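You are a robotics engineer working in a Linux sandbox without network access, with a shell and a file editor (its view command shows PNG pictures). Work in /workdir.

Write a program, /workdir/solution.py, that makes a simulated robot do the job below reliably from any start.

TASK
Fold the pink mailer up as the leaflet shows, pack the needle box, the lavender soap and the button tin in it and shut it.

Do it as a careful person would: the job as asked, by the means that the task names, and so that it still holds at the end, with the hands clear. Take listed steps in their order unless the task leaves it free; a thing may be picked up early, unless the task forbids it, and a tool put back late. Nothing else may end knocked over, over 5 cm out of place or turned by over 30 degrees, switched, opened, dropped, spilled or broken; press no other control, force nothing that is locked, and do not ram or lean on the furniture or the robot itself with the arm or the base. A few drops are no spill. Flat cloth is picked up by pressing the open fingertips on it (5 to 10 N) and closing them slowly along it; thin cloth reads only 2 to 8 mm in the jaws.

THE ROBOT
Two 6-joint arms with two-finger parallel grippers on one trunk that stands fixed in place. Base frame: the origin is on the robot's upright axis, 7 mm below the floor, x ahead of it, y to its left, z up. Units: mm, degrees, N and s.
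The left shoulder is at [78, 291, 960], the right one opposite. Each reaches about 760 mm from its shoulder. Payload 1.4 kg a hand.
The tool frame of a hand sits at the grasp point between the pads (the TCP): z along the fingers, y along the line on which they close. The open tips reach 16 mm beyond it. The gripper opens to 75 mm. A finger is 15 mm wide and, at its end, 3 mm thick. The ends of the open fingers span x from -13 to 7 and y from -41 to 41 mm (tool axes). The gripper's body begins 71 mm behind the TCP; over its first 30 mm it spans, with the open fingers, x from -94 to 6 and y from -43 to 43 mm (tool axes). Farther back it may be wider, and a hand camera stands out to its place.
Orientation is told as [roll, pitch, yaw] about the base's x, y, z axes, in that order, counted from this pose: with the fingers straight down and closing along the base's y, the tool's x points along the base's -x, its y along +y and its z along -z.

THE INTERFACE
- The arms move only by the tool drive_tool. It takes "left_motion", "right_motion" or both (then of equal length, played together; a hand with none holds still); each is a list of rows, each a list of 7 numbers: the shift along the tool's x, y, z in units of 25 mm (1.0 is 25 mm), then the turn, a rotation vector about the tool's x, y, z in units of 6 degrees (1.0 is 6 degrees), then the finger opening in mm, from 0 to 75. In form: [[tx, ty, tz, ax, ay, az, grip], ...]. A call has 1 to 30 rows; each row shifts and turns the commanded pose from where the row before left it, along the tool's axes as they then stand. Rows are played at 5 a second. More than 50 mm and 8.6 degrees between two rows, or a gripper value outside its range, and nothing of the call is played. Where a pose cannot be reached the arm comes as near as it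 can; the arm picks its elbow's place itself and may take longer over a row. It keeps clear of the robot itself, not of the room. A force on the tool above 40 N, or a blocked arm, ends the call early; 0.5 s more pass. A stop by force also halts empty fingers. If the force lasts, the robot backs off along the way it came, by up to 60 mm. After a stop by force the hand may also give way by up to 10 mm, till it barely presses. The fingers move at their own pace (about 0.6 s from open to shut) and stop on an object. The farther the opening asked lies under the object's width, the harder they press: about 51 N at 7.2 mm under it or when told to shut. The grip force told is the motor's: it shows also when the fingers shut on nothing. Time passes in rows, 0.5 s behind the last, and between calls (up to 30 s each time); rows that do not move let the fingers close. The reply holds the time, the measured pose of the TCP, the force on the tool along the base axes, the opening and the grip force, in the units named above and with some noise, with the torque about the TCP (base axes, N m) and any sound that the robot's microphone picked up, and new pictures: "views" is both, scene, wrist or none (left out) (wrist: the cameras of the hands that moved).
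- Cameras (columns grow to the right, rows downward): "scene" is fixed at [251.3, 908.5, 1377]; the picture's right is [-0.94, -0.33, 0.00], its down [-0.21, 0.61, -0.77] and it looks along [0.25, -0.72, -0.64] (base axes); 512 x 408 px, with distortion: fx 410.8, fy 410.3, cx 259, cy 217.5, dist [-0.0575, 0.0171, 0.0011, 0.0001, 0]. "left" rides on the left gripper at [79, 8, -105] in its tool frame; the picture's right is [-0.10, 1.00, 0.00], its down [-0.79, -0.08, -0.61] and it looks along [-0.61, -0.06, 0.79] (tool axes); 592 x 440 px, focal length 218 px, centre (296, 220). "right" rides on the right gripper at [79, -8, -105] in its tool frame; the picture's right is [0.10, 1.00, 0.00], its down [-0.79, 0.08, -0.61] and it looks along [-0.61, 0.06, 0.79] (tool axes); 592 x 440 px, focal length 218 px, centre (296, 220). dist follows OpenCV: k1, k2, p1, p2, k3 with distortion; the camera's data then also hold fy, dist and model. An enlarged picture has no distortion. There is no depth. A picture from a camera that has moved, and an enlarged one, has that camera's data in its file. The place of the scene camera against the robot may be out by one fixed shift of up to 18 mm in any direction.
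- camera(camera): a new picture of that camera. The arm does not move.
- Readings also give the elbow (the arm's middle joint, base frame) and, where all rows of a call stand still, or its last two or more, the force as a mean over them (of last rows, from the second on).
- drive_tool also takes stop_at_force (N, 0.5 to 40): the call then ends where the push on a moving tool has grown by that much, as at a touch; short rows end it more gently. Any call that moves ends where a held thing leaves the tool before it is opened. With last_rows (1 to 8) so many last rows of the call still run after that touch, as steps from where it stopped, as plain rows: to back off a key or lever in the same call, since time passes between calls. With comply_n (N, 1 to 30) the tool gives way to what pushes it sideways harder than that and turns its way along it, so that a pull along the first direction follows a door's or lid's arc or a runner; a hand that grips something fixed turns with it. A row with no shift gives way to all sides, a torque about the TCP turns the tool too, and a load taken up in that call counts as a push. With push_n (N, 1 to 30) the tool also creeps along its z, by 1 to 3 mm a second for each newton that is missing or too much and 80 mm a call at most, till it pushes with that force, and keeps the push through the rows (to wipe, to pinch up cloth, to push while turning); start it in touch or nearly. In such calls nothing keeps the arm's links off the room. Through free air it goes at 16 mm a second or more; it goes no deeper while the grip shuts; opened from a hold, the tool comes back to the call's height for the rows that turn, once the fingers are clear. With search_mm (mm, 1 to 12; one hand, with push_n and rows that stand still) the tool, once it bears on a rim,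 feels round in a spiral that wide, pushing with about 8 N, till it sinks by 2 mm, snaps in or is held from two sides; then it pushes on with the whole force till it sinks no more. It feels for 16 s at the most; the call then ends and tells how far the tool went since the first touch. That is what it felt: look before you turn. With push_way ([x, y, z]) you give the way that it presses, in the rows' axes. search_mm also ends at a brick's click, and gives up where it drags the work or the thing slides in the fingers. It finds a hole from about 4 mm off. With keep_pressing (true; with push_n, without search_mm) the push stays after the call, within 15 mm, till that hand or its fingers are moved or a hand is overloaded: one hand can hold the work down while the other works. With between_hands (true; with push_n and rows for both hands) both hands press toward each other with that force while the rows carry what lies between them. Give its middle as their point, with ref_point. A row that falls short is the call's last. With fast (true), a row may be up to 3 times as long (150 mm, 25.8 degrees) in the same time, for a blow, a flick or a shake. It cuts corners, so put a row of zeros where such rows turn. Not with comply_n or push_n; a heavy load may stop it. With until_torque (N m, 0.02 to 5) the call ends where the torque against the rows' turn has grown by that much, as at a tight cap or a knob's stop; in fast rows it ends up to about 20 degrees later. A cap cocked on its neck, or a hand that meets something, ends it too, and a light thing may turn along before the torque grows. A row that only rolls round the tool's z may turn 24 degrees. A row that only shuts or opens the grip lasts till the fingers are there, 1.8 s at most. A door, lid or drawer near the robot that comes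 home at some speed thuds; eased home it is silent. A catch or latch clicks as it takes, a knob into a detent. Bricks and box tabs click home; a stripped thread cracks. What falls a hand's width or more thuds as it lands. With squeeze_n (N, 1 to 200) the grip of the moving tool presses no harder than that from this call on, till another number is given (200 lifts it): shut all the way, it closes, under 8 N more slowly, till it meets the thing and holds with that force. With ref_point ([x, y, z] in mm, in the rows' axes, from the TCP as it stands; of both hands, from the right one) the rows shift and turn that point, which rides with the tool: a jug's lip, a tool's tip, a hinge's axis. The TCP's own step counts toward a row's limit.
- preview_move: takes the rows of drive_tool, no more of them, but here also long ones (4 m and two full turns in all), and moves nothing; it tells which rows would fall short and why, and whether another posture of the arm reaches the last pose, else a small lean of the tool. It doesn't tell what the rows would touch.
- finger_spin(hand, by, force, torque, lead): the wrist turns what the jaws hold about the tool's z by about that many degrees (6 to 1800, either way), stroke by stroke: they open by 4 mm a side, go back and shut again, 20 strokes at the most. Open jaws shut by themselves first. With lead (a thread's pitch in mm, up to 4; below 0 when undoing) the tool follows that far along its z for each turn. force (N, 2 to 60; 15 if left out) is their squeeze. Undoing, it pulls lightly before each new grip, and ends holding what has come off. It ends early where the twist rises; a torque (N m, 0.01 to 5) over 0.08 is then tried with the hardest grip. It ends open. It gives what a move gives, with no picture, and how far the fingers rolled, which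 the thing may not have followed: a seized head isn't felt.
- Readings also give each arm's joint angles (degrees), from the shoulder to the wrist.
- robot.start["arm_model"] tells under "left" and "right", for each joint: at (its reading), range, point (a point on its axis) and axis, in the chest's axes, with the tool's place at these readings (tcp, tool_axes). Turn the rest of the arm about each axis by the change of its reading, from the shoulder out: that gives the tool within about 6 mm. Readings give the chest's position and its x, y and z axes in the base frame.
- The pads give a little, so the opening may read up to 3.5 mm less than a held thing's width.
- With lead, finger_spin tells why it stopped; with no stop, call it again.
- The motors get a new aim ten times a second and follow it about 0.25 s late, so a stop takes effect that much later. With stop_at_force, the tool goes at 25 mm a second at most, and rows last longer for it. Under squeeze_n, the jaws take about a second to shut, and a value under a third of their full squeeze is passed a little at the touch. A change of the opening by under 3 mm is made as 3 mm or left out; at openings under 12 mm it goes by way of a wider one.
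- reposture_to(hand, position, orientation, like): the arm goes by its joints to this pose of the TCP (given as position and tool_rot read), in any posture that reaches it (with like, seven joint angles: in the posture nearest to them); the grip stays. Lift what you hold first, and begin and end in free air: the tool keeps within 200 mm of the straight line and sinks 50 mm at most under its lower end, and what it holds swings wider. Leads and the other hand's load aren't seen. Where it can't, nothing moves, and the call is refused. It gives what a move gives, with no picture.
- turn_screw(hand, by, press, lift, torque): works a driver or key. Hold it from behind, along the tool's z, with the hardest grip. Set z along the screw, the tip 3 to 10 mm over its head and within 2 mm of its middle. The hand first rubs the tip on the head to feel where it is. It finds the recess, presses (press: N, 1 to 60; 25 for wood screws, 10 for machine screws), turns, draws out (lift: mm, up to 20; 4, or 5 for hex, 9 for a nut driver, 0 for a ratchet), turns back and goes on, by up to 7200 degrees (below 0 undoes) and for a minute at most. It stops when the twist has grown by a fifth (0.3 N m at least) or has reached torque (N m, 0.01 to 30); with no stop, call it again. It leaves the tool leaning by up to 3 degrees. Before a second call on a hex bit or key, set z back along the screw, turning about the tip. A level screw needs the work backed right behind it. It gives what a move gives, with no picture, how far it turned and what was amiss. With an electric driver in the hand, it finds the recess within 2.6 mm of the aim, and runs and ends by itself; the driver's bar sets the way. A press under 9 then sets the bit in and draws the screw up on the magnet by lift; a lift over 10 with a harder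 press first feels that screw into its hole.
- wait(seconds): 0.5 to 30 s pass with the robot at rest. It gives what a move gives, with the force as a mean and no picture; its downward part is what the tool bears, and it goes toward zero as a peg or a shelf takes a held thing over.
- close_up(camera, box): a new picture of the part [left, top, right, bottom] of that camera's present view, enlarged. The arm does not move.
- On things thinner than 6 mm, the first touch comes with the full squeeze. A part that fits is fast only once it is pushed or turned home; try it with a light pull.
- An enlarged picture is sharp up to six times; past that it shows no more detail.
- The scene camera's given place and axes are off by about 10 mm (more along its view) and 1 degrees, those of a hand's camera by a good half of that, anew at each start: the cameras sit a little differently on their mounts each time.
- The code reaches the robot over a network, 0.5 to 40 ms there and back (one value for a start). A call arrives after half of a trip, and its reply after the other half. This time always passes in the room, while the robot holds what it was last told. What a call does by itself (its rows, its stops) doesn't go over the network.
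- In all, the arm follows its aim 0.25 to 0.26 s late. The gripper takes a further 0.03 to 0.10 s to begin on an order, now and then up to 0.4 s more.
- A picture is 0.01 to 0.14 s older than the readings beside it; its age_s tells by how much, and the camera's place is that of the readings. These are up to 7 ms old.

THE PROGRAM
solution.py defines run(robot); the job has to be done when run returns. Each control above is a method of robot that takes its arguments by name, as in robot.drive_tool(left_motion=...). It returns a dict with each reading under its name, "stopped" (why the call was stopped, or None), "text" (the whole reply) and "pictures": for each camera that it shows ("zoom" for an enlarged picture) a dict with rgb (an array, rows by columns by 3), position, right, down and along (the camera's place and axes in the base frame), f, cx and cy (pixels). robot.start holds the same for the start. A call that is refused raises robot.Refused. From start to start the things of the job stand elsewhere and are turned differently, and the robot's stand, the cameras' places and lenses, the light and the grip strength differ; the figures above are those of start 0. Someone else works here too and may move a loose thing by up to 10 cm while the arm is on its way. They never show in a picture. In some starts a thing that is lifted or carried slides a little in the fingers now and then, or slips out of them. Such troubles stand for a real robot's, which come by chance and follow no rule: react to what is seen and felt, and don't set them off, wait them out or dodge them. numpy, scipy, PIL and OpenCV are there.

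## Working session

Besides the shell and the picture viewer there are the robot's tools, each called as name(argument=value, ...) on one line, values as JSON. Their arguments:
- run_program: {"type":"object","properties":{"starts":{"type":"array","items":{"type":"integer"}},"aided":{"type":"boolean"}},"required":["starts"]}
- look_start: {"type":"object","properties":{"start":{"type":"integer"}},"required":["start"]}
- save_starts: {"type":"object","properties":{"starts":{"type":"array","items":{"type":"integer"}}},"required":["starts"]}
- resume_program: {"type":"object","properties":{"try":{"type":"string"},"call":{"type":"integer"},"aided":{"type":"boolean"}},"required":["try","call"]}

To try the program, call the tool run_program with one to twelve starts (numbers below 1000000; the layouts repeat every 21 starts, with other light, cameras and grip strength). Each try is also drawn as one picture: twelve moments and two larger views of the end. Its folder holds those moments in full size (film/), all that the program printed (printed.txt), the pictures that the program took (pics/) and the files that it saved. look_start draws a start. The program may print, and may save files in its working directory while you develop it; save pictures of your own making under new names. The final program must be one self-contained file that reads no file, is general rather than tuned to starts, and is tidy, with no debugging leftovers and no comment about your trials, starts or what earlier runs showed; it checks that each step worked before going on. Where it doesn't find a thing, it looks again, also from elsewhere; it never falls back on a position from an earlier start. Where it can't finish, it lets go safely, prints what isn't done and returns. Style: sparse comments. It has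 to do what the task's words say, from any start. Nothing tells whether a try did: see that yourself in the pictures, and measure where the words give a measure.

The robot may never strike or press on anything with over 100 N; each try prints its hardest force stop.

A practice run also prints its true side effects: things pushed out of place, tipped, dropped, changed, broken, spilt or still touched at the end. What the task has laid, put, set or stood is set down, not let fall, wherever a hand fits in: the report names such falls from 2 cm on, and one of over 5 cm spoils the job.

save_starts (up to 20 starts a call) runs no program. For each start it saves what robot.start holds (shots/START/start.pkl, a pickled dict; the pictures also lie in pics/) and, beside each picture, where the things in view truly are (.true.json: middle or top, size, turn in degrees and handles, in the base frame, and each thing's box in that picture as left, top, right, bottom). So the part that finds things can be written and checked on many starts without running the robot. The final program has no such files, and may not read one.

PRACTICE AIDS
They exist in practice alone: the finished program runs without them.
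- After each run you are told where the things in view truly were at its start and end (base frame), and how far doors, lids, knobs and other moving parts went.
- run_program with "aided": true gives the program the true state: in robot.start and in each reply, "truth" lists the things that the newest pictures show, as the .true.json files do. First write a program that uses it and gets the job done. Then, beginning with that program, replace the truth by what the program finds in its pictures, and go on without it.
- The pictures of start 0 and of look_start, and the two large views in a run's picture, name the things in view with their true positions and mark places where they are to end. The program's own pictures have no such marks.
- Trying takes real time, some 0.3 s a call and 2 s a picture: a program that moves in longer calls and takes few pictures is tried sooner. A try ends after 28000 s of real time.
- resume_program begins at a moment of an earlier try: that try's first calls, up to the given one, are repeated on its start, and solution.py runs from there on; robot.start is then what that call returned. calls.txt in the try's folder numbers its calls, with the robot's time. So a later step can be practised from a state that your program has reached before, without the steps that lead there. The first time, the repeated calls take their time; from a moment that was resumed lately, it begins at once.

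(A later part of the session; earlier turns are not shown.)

resume_program(try="runs/032_start9", call=52, aided=true)

```text
start 9: the program crashed; ended at 155 s after 8 calls; force stops 0; side effects: swap box is still touched; picture: runs/033_start9/film.png
truly, at the start (base frame, mm): pink mailer middle [438.0, -27.0, 732.0], turned -31.0 degrees; needle box middle [362.0, -337.0, 746.0], turned 101.0 degrees; pink mailer inside top [440.0, -24.0, 733.0], turned -31.0 degrees; lavender soap middle [268.0, -349.0, 747.0], turned 92.0 degrees; button tin middle [457.0, -325.0, 747.0], turned 97.0 degrees; narrow cream board middle [362.0, -337.0, 734.0], turned 97.0 degrees; pink mailer left front ear middle [287.0, -43.0, 732.0], turned to -0.0 degrees (shut 90.0, open 0.0); pink mailer left wall top middle [288.0, 64.0, 732.0], turned to 0.0 degrees (shut 90.0, open 0.0); pink mailer left outer wall middle [322.0, 43.0, 732.0], turned to -0.0 degrees (shut 90.0, open 0.0); pink mailer left inner wall middle [255.0, 84.0, 732.0], turned to 0.0 degrees (shut 90.0, open 0.0); pink mailer front wall middle [389.0, -107.0, 732.0], turned to 0.0 degrees (shut 90.0, open 0.0); pink mailer left back ear middle [383.0, 113.0, 732.0], turned to 0.0 degrees (shut 90.0, open 0.0); pink mailer right front ear middle [493.0, -168.0, 732.0], turned to -0.0 degrees (shut 90.0, open 0.0); pink mailer back wall middle [486.0, 52.0, 732.0], turned to -0.0 degrees (shut 90.0, open 0.0); pink mailer left lid wing middle [436.0, 189.0, 732.0], turned to 0.0 degrees (shut 90.0, open 0.0); pink mailer right outer wall middle [553.0, -98.0, 732.0], turned to -0.0 degrees (shut 90.0, open 0.0)
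truly, at the end (base frame, mm): pink mailer middle [438.0, -29.0, 732.0], turned -31.0 degrees; pink mailer inside top [440.0, -26.0, 733.0], turned -31.0 degrees; lavender soap middle [268.0, -349.0, 747.0], turned 92.0 degrees; button tin middle [457.0, -325.0, 747.0], turned 97.0 degrees; pink mailer back wall middle [486.0, 51.0, 732.0], turned to -0.0 degrees (shut 90.0, open 0.0); pink mailer front wall middle [389.0, -108.0, 732.0], turned to 0.0 degrees (shut 90.0, open 0.0); pink mailer left outer wall middle [322.0, 41.0, 732.0], turned to 0.0 degrees (shut 90.0, open 0.0); pink mailer right outer wall middle [553.0, -99.0, 732.0], turned to 0.0 degrees (shut 90.0, open 0.0); pink mailer left back ear middle [382.0, 112.0, 732.0], turned to 0.0 degrees (shut 90.0, open 0.0); pink mailer left front ear middle [287.0, -45.0, 732.0], turned to 0.0 degrees (shut 90.0, open 0.0); pink mailer right back ear middle [588.0, -13.0, 732.0], turned to 0.0 degrees (shut 90.0, open 0.0); pink mailer right front ear middle [493.0, -170.0, 732.0], turned to 0.0 degrees (shut 90.0, open 0.0); pink mailer left wall top middle [288.0, 62.0, 732.0], turned to -0.0 degrees (shut 90.0, open 0.0); pink mailer right wall top middle [587.0, -120.0, 732.0], turned to -0.0 degrees (shut 90.0, open 0.0); pink mailer tuck flap middle [578.0, 202.0, 757.0], turned to 0.4 degrees (shut 90.0, open 0.0); pink mailer lid middle [533.0, 128.0, 741.0], turned to 10.1 degrees (shut 90.0, open 0.0)
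truly, parts that move: pink mailer left front ear turns from 90 (shut) to 0 (open) degrees: -0 at the start, -0 to -0 on the way, 0 at the end; pink mailer left wall top turns from 90 (shut) to 0 (open) degrees: 0 at the start, 0 to 0 on the way, -0 at the end; pink mailer left outer wall turns from 90 (shut) to 0 (open) degrees: -0 at the start, -0 to -0 on the way, 0 at the end; pink mailer left inner wall turns from 90 (shut) to 0 (open) degrees: 0 at the start, 0 to 0 on the way, 0 at the end; pink mailer front wall turns from 90 (shut) to 0 (open) degrees: 0 at the start, 0 to 0 on the way, 0 at the end; pink mailer left back ear turns from 90 (shut) to 0 (open) degrees: 0 at the start, 0 to 0 on the way, 0 at the end; pink mailer right front ear turns from 90 (shut) to 0 (open) degrees: -0 at the start, -0 to -0 on the way, 0 at the end; pink mailer back wall turns from 90 (shut) to 0 (open) degrees: -0 at the start, -0 to 13.6 on the way, -0 at the end
   plans [(0, 0, 'l', False)]
1 down l [-42.8 317.3  -1.5] e [-2.8 -0.6 -0.1] F [-2.4  1.3  7.1]  T [438, -29, 732] y-31 w-=1
2 in l [-42.  308.8  -1. ] e [-2.  -1.1  0.5] F [2.8 8.1 1.5]  T [438, -29, 732] y-31 w-=1
3 2.0 l [-42.  309.1   4.9] e [-2.  -0.4 -2.9] F [ 0.5  4.8 -3.6]  T [438, -29, 732] y-31 w-=1
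4 5.0 l [-42.  308.   20.6] e [-2.  -0.4 -0.5] F [ 2.2  6.9 -2.2]  T [438, -29, 732] y-31 back=2 lid=3 w-=1
5 10.0 l [-42.2 305.1  39.8] e [-2.2  0.1 -3. ] F [ 0.8  5.1 -3.5]  T [438, -29, 732] y-31 back=5 lid=6 tuck=2 w-=1
6 22.0 l [-42.5 290.7  87.8] e [-2.5  0.7 -5.6] F [ 0.4  5.7 -1.6]  T [438, -29, 732] y-31 back=11 lid=12 tuck=5 w-=1
7 35.0 l [-42.7 260.2 137.4] e [-2.7 -2.3 -5.8] F [ 2.3  5.3 -0.6]  T [438, -29, 732] y-31 back=14 lid=27 tuck=6 w-=1
8 48.0 l [-43.9 213.  172.2] e [ -3.9 -11.5 -13.4] F [-0.1  1.6 -2.2]  T [438, -29, 732] y-31 
Traceback (most recent call last):
  File "solution.py", line 1206, in run
    rig.move(arm, dict(at=path[-1]['at'] - 15 * unit(path[-1]['push']) - 25 * inward, push=0 * Z, step=10))
    ~~~~~~~~^^^^^^^^^^^^^^^^^^^^^^^^^^^^^^^^^^^^^^^^^^^^^^^^^^^^^^^^^^^^^^^^^^^^^^^^^^^^^^^^^^^^^^^^^^^^^^^
  File "solution.py", line 257, in move
    self.move_together({arm: path}, **options)
    ~~~~~~~~~~~~~~~~~~^^^^^^^^^^^^^^^^^^^^^^^^
  File "solution.py", line 260, in move_together
    plans = {arm: arm.plan(path) for arm, path in paths.items()}
                  ~~~~~~~~^^^^^^
  File "solution.py", line 208, in plan
    raise Trouble(f'the {self.side} hand does not reach {tip.round()}')
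<run_path>.Trouble: the left hand does not reach [534. 198. 927.]
```

```bash
cd /workdir
python3 - <<'E' 2>&1 | cut -c1-150 | head -30
exec(open('/workdir/exp/feas.py').read())
import cProfile,pstats
pr=cProfile.Profile();pr.enable()
for st,f in(('fold_back',{'back':25,'front':25}),('fold_front',{'back':80,'front':25})): cost_of(st,(440,50,-31),f)
pr.disable();pstats.Stats(pr).sort_stats('tottime').print_stats(8)
E
```

```text
   plans [(46, 0, 'l', True), (25, 0, 'l', True)]
   plans [('-', 0, 'l', False), (46, 0, 'r', True), ('-', 1, 'l', False), (22, 1, 'r', True), (64, 1, 'r', True)]
         332177 function calls (332159 primitive calls) in 29.757 seconds

   Ordered by: internal time
   List reduced from 215 to 8 due to restriction <8>

   ncalls  tottime  percall  cumtime  percall filename:lineno(function)
      517   11.718    0.023   12.249    0.024 <string>:436(distance)
     4426    7.910    0.002    7.910    0.002 {method 'reduce' of 'numpy.ufunc' objects}
     1420    5.578    0.004    5.578    0.004 {built-in method scipy.spatial._distance_pybind.cdist_euclidean}
      257    1.753    0.007   15.809    0.062 <string>:751(jostling)
     3708    0.485    0.000    0.485    0.000 {method 'reshape' of 'numpy.ndarray' objects}
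       62    0.375    0.006   29.723    0.479 <string>:784(stroke)
      264    0.266    0.001    0.528    0.002 <string>:726(balls)
     2880    0.240    0.000    0.257    0.000 <string>:60(spin)
```

```bash
cd /workdir && wc -l src/* exp/*.py && cat build.sh && cat src/10_base.py src/20_arm.py src/30_model.py
```

```text
   137 src/10_base.py
   155 src/20_arm.py
   155 src/30_model.py
   241 src/40_vision.py
   179 src/45_plan.py
    57 src/50_survey.py
    64 src/55_strokes.py
    80 src/60_work.py
    53 src/70_job.py
    15 exp/an23.py
    17 exp/an27.py
    41 exp/an8.py
    18 exp/an9.py
    46 exp/ctl0.py
    75 exp/dbg.py
    28 exp/dry.py
    20 exp/e1.py
    24 exp/e10.py
    36 exp/e11.py
    18 exp/e12.py
    15 exp/e13.py
    31 exp/e14.py
    22 exp/e15.py
    23 exp/e16.py
    19 exp/e17.py
    16 exp/e18.py
    22 exp/e19.py
    21 exp/e2.py
     7 exp/e20.py
    11 exp/e21.py
    20 exp/e3.py
    17 exp/e4.py
    12 exp/e5.py
    17 exp/e6.py
    23 exp/e7.py
    28 exp/e8.py
    30 exp/e9.py
    14 exp/feas.py
    31 exp/fit0.py
    32 exp/kin0.py
    14 exp/lay.py
    70 exp/lib0.py
    11 exp/off.py
  1965 total
#!/bin/bash
cd /workdir; cat src/*.py exp/dbg.py > /tmp/l.py
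if [ -z "$1" ]; then cat src/*.py > solution.py; else cat /tmp/l.py "$@" > solution.py; fi
python3 -m py_compile solution.py
"""Fold the pink mailer, pack the three things in it and shut it.

Lengths are in mm, angles in degrees, forces in N. The mailer's own axes are u (along its
length), v (from the front wall to the lid) and w (up), counted from the middle of its floor.
"""
import itertools

import cv2
import numpy as np
from scipy import ndimage
from scipy.spatial import distance
from scipy.spatial.transform import Rotation


class Trouble(Exception):
    """A step did not work."""


def vec(*values):
    return np.array(values, float)


X, Y, Z = np.eye(3)
DOWN = np.diag([-1.0, 1.0, -1.0])


def cos(angle):
    return np.cos(np.radians(angle))


def sin(angle):
    return np.sin(np.radians(angle))


def unit(v):
    return v / max(np.linalg.norm(v), 1e-9)


def heading(angle):
    return vec(cos(angle), sin(angle), 0)


def bearing(v):
    return np.degrees(np.arctan2(v[1], v[0]))


def wrap(angle):
    return (angle + 180) % 360 - 180


def turn(vector):
    """The matrix of a rotation vector."""
    return cv2.Rodrigues(np.radians(np.asarray(vector, float)))[0]


def turn_of(matrix):
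    return Rotation.from_matrix(matrix).as_rotvec(degrees=True)


def spin(axis, angles):
    """The matrices of turns about one axis."""
    x, y, z = axis
    twist, angles = np.array([[0, -z, y], [z, 0, -x], [-y, x, 0]]), np.radians(angles)[..., None, None]
    return np.eye(3) + np.sin(angles) * twist + (1 - np.cos(angles)) * (twist @ twist)


def angle_to(ways, way):
    return np.degrees(np.arccos(np.clip(ways @ unit(way), -1, 1)))


def attitude(fingers, camera_side):
    """Tool axes with the fingers along one way and the camera toward another."""
    z = unit(fingers)
    x = unit(camera_side - z * (camera_side @ z))
    return np.stack([x, np.cross(z, x), z], 1)


# ---------------------------------------------------------------- kinematics

SHOULDER = {'left': vec(60, 300, 960), 'right': vec(60, -300, 960)}
UPPER_ARM, FOREARM, WRIST = 264.0, np.hypot(60, 245), 74.0
TIP = vec(-2, 0, 16)
WRIST_TO_TIP = vec(44, 0, 166.5) + TIP
JOINT_LOW = vec(-148, -88, 2, -88, -88, -118)
JOINT_HIGH = vec(148, 118, 175, 88, 88, 118)
LINK_WEIGHTS = vec(0, 31, 9, 4, 4.1, 0)


def chain(side, q):
    """The fingertips' place, the tool's axes and each joint's (point, axis), for one posture or many."""
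    q = np.moveaxis(q, -1, 0)
    axes = spin(Z, q[0])
    point = SHOULDER[side] + 20 * axes[..., 0]
    joints = [(SHOULDER[side], Z)]
    for angle, link in zip(q[1:4], (UPPER_ARM * Z, vec(-60, 0, 245), WRIST * Z)):
        joints.append((point, axes[..., 1]))
        axes = axes @ spin(Y, angle)
        point = point + axes @ link
    joints.append((point, -axes[..., 0]))
    axes = axes @ spin(-X, q[4]) @ spin(Z, q[5])
    joints.append((point, axes[..., 2]))
    return point + axes @ WRIST_TO_TIP, axes, joints


def solve(side, tip, axes):
    """Joint angles for one pose or many, and the degrees left to the nearest limit (below 0: out of reach)."""
    x, y, z = np.moveaxis(tip - axes @ WRIST_TO_TIP - SHOULDER[side], -1, 0)
    swing = np.arctan2(y, x)
    axes = spin(-Z, np.degrees(swing)) @ axes
    pitch = np.arctan2(axes[..., 0, 2], axes[..., 2, 2]) % (2 * np.pi)
    r, h = np.hypot(x, y) - 20 - WRIST * np.sin(pitch), z - WRIST * np.cos(pitch)
    stretch = (r * r + h * h - UPPER_ARM ** 2 - FOREARM ** 2) / (2 * UPPER_ARM * FOREARM)
    bend = np.arccos(np.clip(stretch, -1, 1))
    lift = np.arctan2(r, h) - np.arctan2(FOREARM * np.sin(bend), UPPER_ARM + FOREARM * np.cos(bend))
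    elbow = bend + np.arctan2(60, 245)
    axes = spin(-Y, np.degrees(pitch)) @ axes
    sway, roll = np.arctan2(axes[..., 1, 2], axes[..., 2, 2]), np.arctan2(-axes[..., 0, 1], axes[..., 0, 0])
    q = np.degrees(np.stack([swing, lift, elbow, pitch - lift - elbow, sway, roll], -1))
    slack = np.degrees(bend) - 12 - 100 * np.maximum(stretch - 1, 0)
    return q, np.minimum(np.minimum(q - JOINT_LOW, JOINT_HIGH - q).min(-1), slack)


def torques(side, q, push, finger=0):
    """The joints' torques (N m) that press with a fingertip, which lies some way along the tool's y."""
    tip, axes, joints = chain(side, q)
    tip = tip + finger * axes[..., 1]
    return np.stack([(np.cross(tip - point, push) * axis).sum(-1) for point, axis in joints], -1) / 1000


def own_weight(side, q):
    """The joints' torques (N m) that bear the arm."""
    _, axes, joints = chain(side, q)
    points, ways = np.array(joints).transpose(1, 0, 2)
    links = np.array([0 * Z, *np.diff(points[1:5], axis=0), 100 * axes[:, 2], 0 * Z]) * LINK_WEIGHTS[:, None]
    return (np.cross(np.cumsum(links[::-1], 0)[::-1], Z) * ways).sum(1) / 1000


# ---------------------------------------------------------------- arms

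STIFFNESS = vec(80, 80, 80, 10, 10, 10)
TYPICAL_LAG, GEAR_LOSS = vec(0.37, 0.65, 0.6, 0.52, 0.7, 0.6), 0.16
TIP_MARKS = np.array([[3.0, -38.7, 14.5], [3.0, 38.7, 14.5]])


class Arm:
    """One arm. Its poses are true poses of the fingertips: joint offsets and friction are made up for."""

    def __init__(self, side, reply):
        self.side = side
        self.offsets = np.zeros(6)
        self.mount = np.zeros(6)
        self.lag, self.sag = TYPICAL_LAG.copy(), np.zeros(6)
        self.read(reply)
        self.grip, self.finger = self.width, 0
        self.restart()

    def read(self, reply):
        axes = Rotation.from_euler('xyz', reply[self.side + '_tool_rot'], degrees=True).as_matrix() @ DOWN
        self.reading = np.array(reply[self.side + '_position'], float) + axes @ TIP, axes
        self.q = solve(self.side, *self.reading)[0]
        self.felt = np.array(reply[self.side + '_contact_force'], float)
        self.width = float(reply[self.side + '_width'])

    def restart(self):
        self.command = self.reading
        self.aim = self.pose
        self.push, self.way, self.trim = np.zeros(3), np.zeros(6), np.zeros(6)

    @property
    def pose(self):
        return chain(self.side, self.q + self.offsets)[:2]

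    @property
    def tip(self):
        return self.pose[0]

    def pressing(self, way):
        """How hard the fingertips press one way, from how far they lag behind their aim."""
        levers = torques(self.side, self.q, way)
        return self.push @ way + (self.aim[0] - self.tip) @ way / (1000 * levers @ (levers / STIFFNESS))

    def joints_for(self, tip, axes):
        q, slack = solve(self.side, tip, axes)
        q = q - self.offsets
        return q, np.minimum(slack + 2, np.minimum(q - JOINT_LOW, JOINT_HIGH - q).min(-1))

    def slack(self, tip, axes):
        return self.joints_for(tip, axes)[1]

    def plan(self, path):
        """One state for each row along waypoints that may name at, axes, push, grip, step and rows."""
        (tip, axes), push, grip, way, trim = self.aim, self.push, self.grip, self.way, self.trim
        last, command, finger, states = self.joints_for(tip, axes)[0], self.command, self.finger, []
        for point in path:
            shift, swing = point.get('at', tip) - tip, turn_of(axes.T @ point.get('axes', axes))
            more, grip, finger = point.get('push', push) - push, point.get('grip', grip), point.get('finger', finger)
            count = int(np.ceil(max(point.get('rows', 1), np.linalg.norm(shift) / point.get('step', 25),
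                                    np.linalg.norm(swing) / 7.5)))
            for _ in range(count):
                tip, axes, push = tip + shift / count, axes @ turn(swing / count), push + more / count
                q, slack = self.joints_for(tip, axes)
                way = np.clip(way + (q - last) / 0.12, -1, 1)
                trim, last = trim * np.exp(-abs(q - last) / 2), q
                loads = torques(self.side, q, push, finger), own_weight(self.side, q)
                press, weight = np.degrees(loads / STIFFNESS)
                target = q + (self.lag + GEAR_LOSS * abs(press + weight)) * way + self.sag + trim + press
                if slack < 0:
                    raise Trouble(f'the {self.side} hand does not reach {tip.round()}')
                target = np.clip(target, np.maximum(JOINT_LOW + 0.7, [-180, -180, 20, -180, -180, -180]),
                                 JOINT_HIGH - 0.7)
                for row, command in rows_between(command, chain(self.side, target)[:2]):
                    states.append(dict(row=row + [float(grip)], command=command, aim=(tip, axes),
                                       push=push, grip=grip, finger=finger, way=way, trim=trim))
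        return states

    def adopt(self, state):
        for name in ('command', 'aim', 'push', 'grip', 'finger', 'way', 'trim'):
            setattr(self, name, state[name])

    def nudge(self):
        """Lean on the joints that stuck short of the aim."""
        error = self.joints_for(*self.aim)[0] - self.q
        off = abs(error) > vec(0.08, 0.08, 0.1, 0.15, 0.2, 0.5)
        leaning = np.sign(error) * self.way > 0.9
        self.trim = np.where(off, np.where(leaning, np.clip(self.trim + 0.7 * error, -1, 1), 0), self.trim)
        self.way = np.where(off, np.sign(error), self.way)


def rows_between(start, end):
    tcp, axes = start[0] - start[1] @ TIP, start[1]
    shift, swing = end[0] - end[1] @ TIP - tcp, turn_of(axes.T @ end[1])
    count = int(max(np.linalg.norm(shift) / 49, np.linalg.norm(swing) / 8.4)) + 1
    for _ in range(count):
        row = [*(axes.T @ shift / count / 25).tolist(), *(swing / count / 6).tolist()]
        tcp, axes = tcp + shift / count, axes @ turn(swing / count)
        yield row, (tcp + axes @ TIP, axes)


class Rig:
    """The robot: both arms and the cameras."""

    def __init__(self, robot):
        self.robot = robot
        self.left, self.right = self.arms = Arm('left', robot.start), Arm('right', robot.start)
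        self.scene_mount = np.zeros(6)
        self.reply = robot.start

    def other(self, arm):
        return self.right if arm is self.left else self.left

    def take(self, reply):
        self.reply = reply
        for arm in self.arms:
            arm.read(reply)

    def move(self, arm, *path, **options):
        self.move_together({arm: path}, **options)

    def move_together(self, paths, **options):
        plans = {arm: arm.plan(path) for arm, path in paths.items()}
        length = max(len(plan) for plan in plans.values())
        for plan in plans.values():
            plan += [dict(plan[-1], row=[0.0] * 6 + plan[-1]['row'][6:])] * (length - len(plan))
        for first in range(0, length, 30):
            motion = {arm.side + '_motion': [state['row'] for state in plan[first:first + 30]]
                      for arm, plan in plans.items()}
            self.take(self.robot.drive_tool(**motion, **options))
            for arm, plan in plans.items():
                arm.adopt(plan[first:first + 30][-1])
            hitch = self.reply['stopped'] or ''.join(self.reply[key] for key in self.reply if 'out of reach' in key)
            if hitch:
                for arm in plans:
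                    arm.restart()
                raise Trouble(hitch)

    def settle(self, arm, within=1.2, tries=3):
        for _ in range(tries):
            if np.linalg.norm(arm.tip - arm.aim[0]) < within:
                return
            arm.nudge()
            self.move(arm, {})

    def view(self, arm=None, box=None):
        """A new picture from a hand's camera, or else from the scene camera."""
        name = arm.side if arm else 'scene'
        if box is None:
            picture = self.robot.camera(camera=name)['pictures'][name]
        else:
            picture = self.robot.close_up(camera=name, box=[int(edge) for edge in box])['pictures']['zoom']
        return View(picture, self, arm)


# ---------------------------------------------------------------- the mailer's shape

CARD = 2.8
HALF_LENGTH, HALF_DEPTH, HEIGHT = 98.4, 56.5, 73.0


def both_halves(half):
    return half + [(-u, v) for u, v in reversed(half)]


def cut_blank():
    """The panels of the flat blank, parents first: name -> (parent, point on the crease, its axis, outline)."""
    ear = [(95, 60), (144.5, 60), (148.4, 64), (148.4, 111.7), (123.3, 125.8), (95, 127.5)]
    wing = [(87, 132.7), (98.8, 134.3), (109, 138), (118, 143.2), (130.5, 153.3), (142, 165.4),
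            (152.3, 179.5), (152.3, 210.7), (87, 234)]
    panels = {
        'floor': (None, (0, 0), X, both_halves([(98.4, -56.5), (98.4, 56.5)])),
        'front': ('floor', (0, -56.5), -X, both_halves([(4, -119), (9.7, -124), (11.3, -129.3),
                                                        (95, -129.3), (95, -56.5)])),
        'back': ('floor', (0, 56.5), X, both_halves([(95, 56.5), (95, 129.8)])),
        'lid': ('back', (0, 129.8), X, both_halves([(87, 129.8), (87, 239.4)])),
        'tuck': ('lid', (0, 239.4), X, both_halves([(83.3, 239.4), (83.3, 285), (82, 293), (76.5, 301.3),
                                                    (69.5, 305.9), (61, 307.5)])),
    }
    for s in (-1, 1):
        for name, parent, crease, outline in (
                ('front ear', 'front', 95, [(u, -v) for u, v in reversed(ear)]),
                ('back ear', 'back', 95, ear),
                ('wing', 'lid', 87, wing),
                ('outer', 'floor', 98.4, [(98.4, -58), (171.4, -58), (171.4, 58), (98.4, 58)]),
                ('top', ('outer', s), 171.4, [(171.4, -54), (178.2, -54), (178.2, 54), (171.4, 54)]),
                ('inner', ('top', s), 178.2, [(178.2, -53.7), (251, -50.8), (251, -41), (254.3, -39),
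                                              (254.3, -21), (251, -19), (251, 19), (254.3, 21),
                                              (254.3, 39), (251, 41), (251, 50.8), (178.2, 53.7)])):
            panels[name, s] = (parent, (s * crease, 0), -s * Y, [(s * u, v) for u, v in outline[::s]])
    return {name: (parent, vec(*pivot, 0), axis, np.array(outline, float))
            for name, (parent, pivot, axis, outline) in panels.items()}


PANELS = cut_blank()
NAMES = list(PANELS)
CREASES = NAMES[1:]


def edge_samples(spacing=5.0):
    """Points along the panels' outlines: panel number, place and outward way in the flat blank."""
    samples = []
    for number, (_, _, _, outline) in enumerate(PANELS.values()):
        for a, b in zip(outline, np.roll(outline, -1, 0)):
            count = int(np.linalg.norm(b - a) / spacing)
            along = unit(b - a)
            samples += [(number, *(a + (b - a) * (i + 0.5) / count), 0, along[1], -along[0], 0)
                        for i in range(count)]
    samples = np.array(samples)
    return samples[:, 0].astype(int), samples[:, 1:4], samples[:, 4:]


def panel_chart():
    """The flat blank at 2 px/mm, each panel drawn with its number."""
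    chart = np.full((1400, 1400), 255, np.uint8)
    for number, (_, _, _, outline) in enumerate(PANELS.values()):
        cv2.fillPoly(chart, [np.round(outline * 2 + 700).astype(np.int32)], number)
    return chart


EDGE_PANEL, EDGE_POINT, EDGE_OUTWARD = edge_samples()
CHART = panel_chart()
CHART_GAPS = np.array([ndimage.distance_transform_edt(CHART[::2, ::2] != number) for number in range(len(NAMES))],
                      np.float32)


class Mailer:
    """Where the mailer is and how far each crease is folded."""

    def __init__(self, state):
        self.state = np.array(state, float)  # x, y, z, tilt about u, tilt about v, yaw, the creases

    @property
    def centre(self):
        return self.state[:3].copy()

    @property
    def yaw(self):
        return self.state[5]

    @property
    def axes(self):
        return turn(Z * self.yaw)

    def __getitem__(self, crease):
        return self.state[6 + CREASES.index(crease)]

    def __setitem__(self, crease, angle):
        self.state[6 + CREASES.index(crease)] = angle

    def folded(self, angles):
        copy = Mailer(self.state)
        for crease, angle in angles.items():
            copy[crease] = angle
        return copy

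    def rolled(self, angle):
        """The mailer with its front wall flat on the table and all the rest raised about that crease."""
        copy = self.folded({'front': angle})
        copy.state[:4] = *self.at(0, HALF_DEPTH * (cos(angle) - 1), HALF_DEPTH * sin(angle)), angle
        return copy

    def at(self, u, v, w):
        return self.centre + self.axes @ vec(u, v, w)

    def way(self, u, v, w=0):
        return self.axes @ vec(u, v, w)

    def local(self, point):
        return (point - self.centre) @ self.axes

    def placements(self):
        """For each panel, the turn and the shift that take it from the flat blank to its place."""
        turns, shifts = [self.axes @ turn([*self.state[3:5], 0])], [self.centre]
        for name, angle in zip(CREASES, self.state[6:]):
            parent, pivot, axis, _ = PANELS[name]
            i, fold = NAMES.index(parent), turn(axis * angle)
            turns.append(turns[i] @ fold)
            shifts.append(shifts[i] + turns[i] @ (pivot - fold @ pivot))
        return np.array(turns), np.array(shifts)

    def on(self, panel, u, v, w=0):
        """Where a point of the flat blank is now, and its panel's axes."""
        turns, shifts = self.placements()
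        i = NAMES.index(panel)
        return shifts[i] + turns[i] @ vec(u, v, w), turns[i]

    def cast(self, eye, rays):
        """How far along each ray each panel is met (inf where it is missed)."""
        reach = np.full((len(NAMES), len(rays)), np.inf)
        for number, (axes, shift) in enumerate(zip(*self.placements())):
            start, way = (eye - shift) @ axes, rays @ axes
            far = -start[2] / np.where(abs(way[:, 2]) < 1e-9, 1e-9, way[:, 2])
            spot = np.clip((start[:2] + way[:, :2] * far[:, None]) * 2 + 700.5, 0, 1399).astype(int)
            met = (far > 0) & (CHART[spot[:, 1], spot[:, 0]] == number)
            reach[number, met] = far[met]
        return reach

    def distance(self, points, skip=()):
        """How far points are from the card."""
        least = np.full(points.shape[:-1], 75, np.float32)
        for name, gaps, axes, shift in zip(NAMES, CHART_GAPS, *self.placements()):
            if name not in skip:
                height = abs(points @ axes[:, 2] - shift @ axes[:, 2])
                near = height < least
                u, v = np.clip((points[near] - shift) @ axes[:, :2] + 350.5, 0, 699).astype(int).T
                least[near] = np.minimum(least[near], np.hypot(gaps[v, u], height[near]))
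        return least - CARD / 2
```

```bash
cd /workdir && cat src/45_plan.py src/55_strokes.py
```

```text
# ---------------------------------------------------------------- keeping clear

def hand_balls():
    """Balls that fill the shut hand: place from the fingertips, radius, finger (-1, 0, 1) and room wanted."""
    balls = []
    for finger in (-1, 1):
        for back, radius, across in ((3, 1.5, [0]), (6, 1.7, [-1]), (9, 2, [-2]), (13, 2.4, [-11, -4, 3]),
                                     (18, 2.8, [-18, -7, 3]), (25, 3.5, [-26, -12, 2]), (34, 5, [-34, -17, 1]),
                                     (45, 7, [-42, -22, -1]), (58, 10, [-58, -32, -4]), (73, 12, [-79, -42, -5])):
            balls += [(x, finger * radius, -back, radius, finger, min(back * 0.2 - 0.5, 10)) for x in across]
    balls += [(x, y, -92, 14, 0, 10) for x in (-80, -55, -30, -5) for y in (-29, 0, 29)]
    balls += [(-42, 0, -back, 32, 0, 12) for back in (125, 155)]
    balls += [(x, 0, -128, 10, 0, 10) for x in (10, 30, 50)] + [(84, 0, -131, 23, 0, 10)]
    return np.array(balls, float)


def all_attitudes():
    leans = [turn(heading(around) * tilt) for tilt in range(0, 101, 10)
             for around in np.linspace(0, 360, max(4 * round(6.4 * sin(tilt) + 0.45), 1), endpoint=False)]
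    return (np.array(leans)[:, None] @ DOWN @ spin(Z, np.arange(0, 360, 15))).reshape(-1, 3, 3)


def pinching(normal, play=(0,)):
    """Attitudes that close along a way, give or take some degrees of twist."""
    first = np.roll(attitude(normal, Z + 0.001 * X), -1, 1)
    both = np.array([first, first @ spin(Z, 180)])
    return (both[:, None, None] @ spin(Y, np.arange(0, 360, 5))[:, None] @ spin(Z, vec(*play))).reshape(-1, 3, 3)


HAND = hand_balls()
BALL_RADIUS = np.r_[HAND[:, 3], 34, 40, 54, 52, 50, 48, 47, 47, 42, 42, 42, 50]
BALL_ROOM = np.r_[HAND[:, 5], [14] * 12]
BULKY, COARSE = BALL_RADIUS > 6, (BALL_RADIUS > 11) | (BALL_RADIUS < 1.6)
ATTITUDES = all_attitudes()
PLATE = vec(60, 0, 873), vec(125, 425, 22)


def balls(side, q, grip):
    tip, axes, joints = chain(side, q)
    hand = tip[..., None, :] + (HAND[:, :3] + np.outer(HAND[:, 4], Y) * grip / 2) @ np.swapaxes(axes, -1, -2)
    (shoulder, _), (elbow, across), (cuff, _), (wrist, motor) = joints[1:5]
    crook = elbow + 0.06 * (cuff - elbow) + 0.22 * np.cross(cuff - elbow, across)
    links = [wrist, wrist + 64 * motor, *np.linspace(crook, cuff, 6), *np.linspace(shoulder, elbow, 5)[1:]]
    return np.concatenate([hand, np.stack(links, -2)], -2)


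def leaning(side, q, push):
    """The posture to command for a push: the robot keeps that one, too, clear of itself."""
    return q + np.degrees(torques(side, q, push) / STIFFNESS) * (1 + GEAR_LOSS)


def sweep(arm, path):
    """The arm's balls along a path, as it goes and as it is commanded."""
    postures = [point['q'] for point in path]
    postures += [leaning(arm.side, point['q'], point['push']) for point in path if 'push' in point]
    return list(balls(arm.side, np.array(postures), 20))


def box_distance(points, middle, half, axes=np.eye(3)):
    return np.linalg.norm(np.maximum(abs((points - middle) @ axes) - half, 0), axis=-1)


def jostling(points, others):
    """By how many mm an arm's balls are too near to the robot's plate or to the other arm's."""
    points, radius = points[..., COARSE, :], BALL_RADIUS[COARSE]
    gaps = box_distance(points, *PLATE) + 6
    for other in others:
        apart = distance.cdist(points.reshape(-1, 3), other[COARSE]) - radius
        gaps = np.minimum(gaps, apart.min(1).reshape(gaps.shape))
    return (20 + radius - gaps).max(-1) * 1.5


class Planner:
    """Finds postures and paths that keep the hands clear of the mailer, the table's things and each other."""

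    def __init__(self, rig, table):
        self.rig, self.table = rig, table
        self.boxes = []
        self.chance = np.random.default_rng(0)

    def body(self, arm):
        return [balls(arm.side, solve(arm.side, *pose)[0], arm.grip) for pose in (arm.aim, arm.command)]

    def crowding(self, arm, q, grip, shapes, others, touch=(), least=0):
        """By how many mm each posture lacks the room it wants."""
        points = balls(arm.side, q, grip)
        gaps = points[..., 2] - self.table + 2
        for shape in shapes:
            gaps = np.minimum(gaps, shape.distance(points, touch))
            if touch:
                gaps[..., BULKY] = np.minimum(gaps[..., BULKY], shape.distance(points[..., BULKY, :]) + 8)
        for box in self.boxes:
            gaps = np.minimum(gaps, box_distance(points, *box))
        return np.maximum((np.maximum(BALL_ROOM, least) + BALL_RADIUS - gaps).max(-1), jostling(points, others))

    def stroke(self, arm, points, others=()):
        """Choose the hand's attitude at each point of a stroke; returns its cost and its waypoints.

        A point names at (a place, or a function of the attitudes) and the mailer's shape by then. It may
        name the attitudes allowed (options), a cost of them (wish) and the panels that the fingers may touch.
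        """
        layers, grip = [], 0
        for point in points:
            grip = point.get('grip', grip)
            axes = point.get('options', point['shape'].axes @ ATTITUDES)
            at = point['at'](axes) if callable(point['at']) else np.tile(point['at'], (len(axes), 1))
            q, slack = arm.joints_for(at, axes)
            cost = 3 / np.maximum(slack - 2, 0.1) + (q[:, 4] / 75) ** 8 + point.get('wish', lambda _: 0)(axes)
            keep = np.nonzero((slack > 3.5) & (cost < 40))[0]
            before = np.zeros(len(keep), int)
            if layers and len(keep):
                _, last_axes, last_q, last_cost, _ = layers[-1]
                change = 12 * (3 - axes[keep].reshape(-1, 9) @ last_axes.reshape(-1, 9).T)
                change = change * point.get('steady', 1) + last_cost + 99 * (abs(q[keep, 5:] - last_q[:, 5]) > 70)
                before = change.argmin(1)
                cost[keep] += change.min(1)
            if len(keep):
                lack = self.crowding(arm, q[keep] + arm.offsets, grip, [point['shape'], *point.get('later', ())],
                                     others, point.get('touch', ()))
                if 'push' in point:
                    command = leaning(arm.side, q[keep], point['push'])
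                    lack = np.maximum(lack, jostling(balls(arm.side, command, grip), others))
                    beyond = np.maximum(np.maximum(JOINT_LOW - command, command - JOINT_HIGH) + 2, 0).sum(1)
                    cost[keep] += (span(command, q[keep]) / 8) ** 2 + beyond ** 2
                cost[keep] += np.maximum(lack, 0) ** 2 / 2
            good = cost[keep] < 90
            if not good.any():
                return np.inf, None
            keep = keep[good]
            layers.append((at[keep], axes[keep], q[keep] + arm.offsets, cost[keep], before[good]))
        path, index = [], layers[-1][3].argmin()
        for point, (at, axes, q, _, before) in zip(points[::-1], layers[::-1]):
            path.insert(0, dict(point, at=at[index], axes=axes[index], q=q[index]))
            index = before[index]
        return layers[-1][3].min(), path

    def route(self, arm, goal, mailer, grip=None):
        """Waypoints through free air from the arm's aim to a posture."""
        ends, others = np.array([solve(arm.side, *arm.aim)[0], goal]), self.body(self.rig.other(arm))
        grip = arm.grip if grip is None else grip
        tight = self.crowding(arm, ends, grip, [mailer], others, least=10)

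        def free(a, b):
            q = np.linspace(a, b, int(span(a, b).max() / 1.6) + 2)
            allowed = np.maximum((tight + 1 - span(q[..., None, :], ends) / 2).max(-1), -3)
            return (self.crowding(arm, q, grip, [mailer], others, least=10) <= allowed).all(0)

        stops, trail = [ends[0]], self.connect(ends, free)
        while trail:
            reached = max(i for i, stop in enumerate(trail) if i == 0 or free(stops[-1], stop))
            stops, trail = stops + [trail[reached]], trail[reached + 1:]
        postures = np.vstack([np.linspace(a, b, int(span(a, b) / 6.5) + 2)[1:] for a, b in zip(stops, stops[1:])])
        return [dict(at=at, axes=axes, step=45, push=0 * Z, grip=grip)
                for at, axes in zip(*chain(arm.side, postures)[:2])]

    def connect(self, ends, free):
        """Grow a tree of free moves from each end till they meet; returns the postures after the first."""
        trees = [[[end]] for end in ends]
        for _ in range(60):
            tips = [np.array([branch[-1] for branch in tree]) for tree in trees]
            gaps = span(tips[0][:, None], tips[1]) * self.chance.uniform(0.4, 1, (len(tips[0]), len(tips[1])))
            near, far = np.unravel_index(np.argsort(gaps, axis=None)[:6], gaps.shape)
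            for i in np.nonzero(free(tips[0][near], tips[1][far]))[0]:
                return trees[0][near[i]][1:] + trees[1][far[i]][::-1]
            for tree, nodes in zip(trees, tips):
                lures = ends.mean(0) + [0, -15, 0, 0, 0, 0] + self.chance.normal(0, [25, 20, 25, 35, 35, 45], (25, 6))
                lures = np.clip(lures, np.maximum(JOINT_LOW + 6, [-180, -180, 35, -180, -180, -180]), JOINT_HIGH - 6)
                parents = span(lures[:, None], nodes).argmin(1)
                share = self.chance.uniform(4, 22, 25) / span(lures, nodes[parents])
                grown = nodes[parents] + (lures - nodes[parents]) * np.minimum(share, 1)[:, None]
                tree += [tree[parents[i]] + [grown[i]] for i in np.nonzero(free(nodes[parents], grown))[0][:10]]
        raise Trouble('a hand finds no free way')


def span(a, b):
    """The length of a move between two postures, in weighted degrees."""
    return np.linalg.norm((a - b) * [1.3, 1.2, 1.1, 0.9, 0.9, 0.9], axis=-1)


# ---------------------------------------------------------------- strokes

TIP_BALLS = HAND[HAND[:, 2] >= -13]


def thickness(tools, ways):
    """How far the shut fingertips stand out one way, for each attitude."""
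    ways = np.einsum('...ij,...i->...j', tools, ways)
    return (ways @ TIP_BALLS[:, :3].T + TIP_BALLS[:, 3]).max(-1, keepdims=True)


def beyond(values, limit, scale):
    return (np.maximum(values - limit, 0) / scale) ** 2


def rim(shape, edge):
    """A point on a panel's edge, the way out of the panel there and the way in which the panel folds."""
    panel, point, outward = edge
    place, axes = shape.on(panel, *point)
    return place, axes @ unit(vec(*outward, 0)), axes[:, 2]


def behind(shape, edge, force=0, gap=0, reach=12, **more):
    """A stroke's point with the fingertips behind a panel, bearing on its edge or just inside of it."""
    place, outward, normal = rim(shape, edge)

    def slope(tools):
        return np.maximum(np.degrees(np.arctan2(-tools[..., 2] @ normal, -tools[..., 2] @ outward)), 0)

    def at(tools):
        angle = slope(tools)[..., None]
        face = cos(angle) * normal - sin(angle) * outward
        return (place - (cos(angle) * outward + sin(angle) * normal) * reach
                - face * (thickness(tools, face) + CARD / 2 + gap))

    point = dict(at=at, wish=lambda tools: beyond(slope(tools), 45, 10), shape=shape, step=10)
    if not gap:
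        point.update(push=force * normal, touch=[edge[0], PANELS[edge[0]][0]])
    return dict(point, **more)


def shoving(shapes, edge, force, **more):
    """A stroke that pushes a panel on through some shapes."""
    return [behind(shapes[0], edge, gap=12, **more)] + [
        behind(shape, edge, force * min(i, 1), **more) for i, shape in enumerate(shapes)]


def prying(shapes, edge, force):
    """A stroke that presses against the edge of a flat panel and so lifts it."""
    def point(shape, out, up, **more):
        place, outward, normal = rim(shape, edge)

        def wish(tools):
            lean = 90 - angle_to(tools[..., 2], -outward)
            return ((tools[..., 1] @ np.cross(outward, normal) / 0.15) ** 2 + beyond(-lean, 0, 3)
                    + beyond(lean, 100 * outward[2], 4) + (tools[..., 2] @ np.cross(outward, normal) / 0.25) ** 2)

        return dict(at=lambda tools: place + outward * (out + thickness(tools, -outward) / 2) + up * Z,
                    shape=shape, wish=wish, steady=6, step=6, **more)

    return [point(shapes[0], 14, 22), point(shapes[0], 8, -CARD / 2)] + [
        point(shape, 0, -1, push=-force * rim(shape, edge)[1], touch=[edge[0]]) for shape in shapes[1:]]
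```

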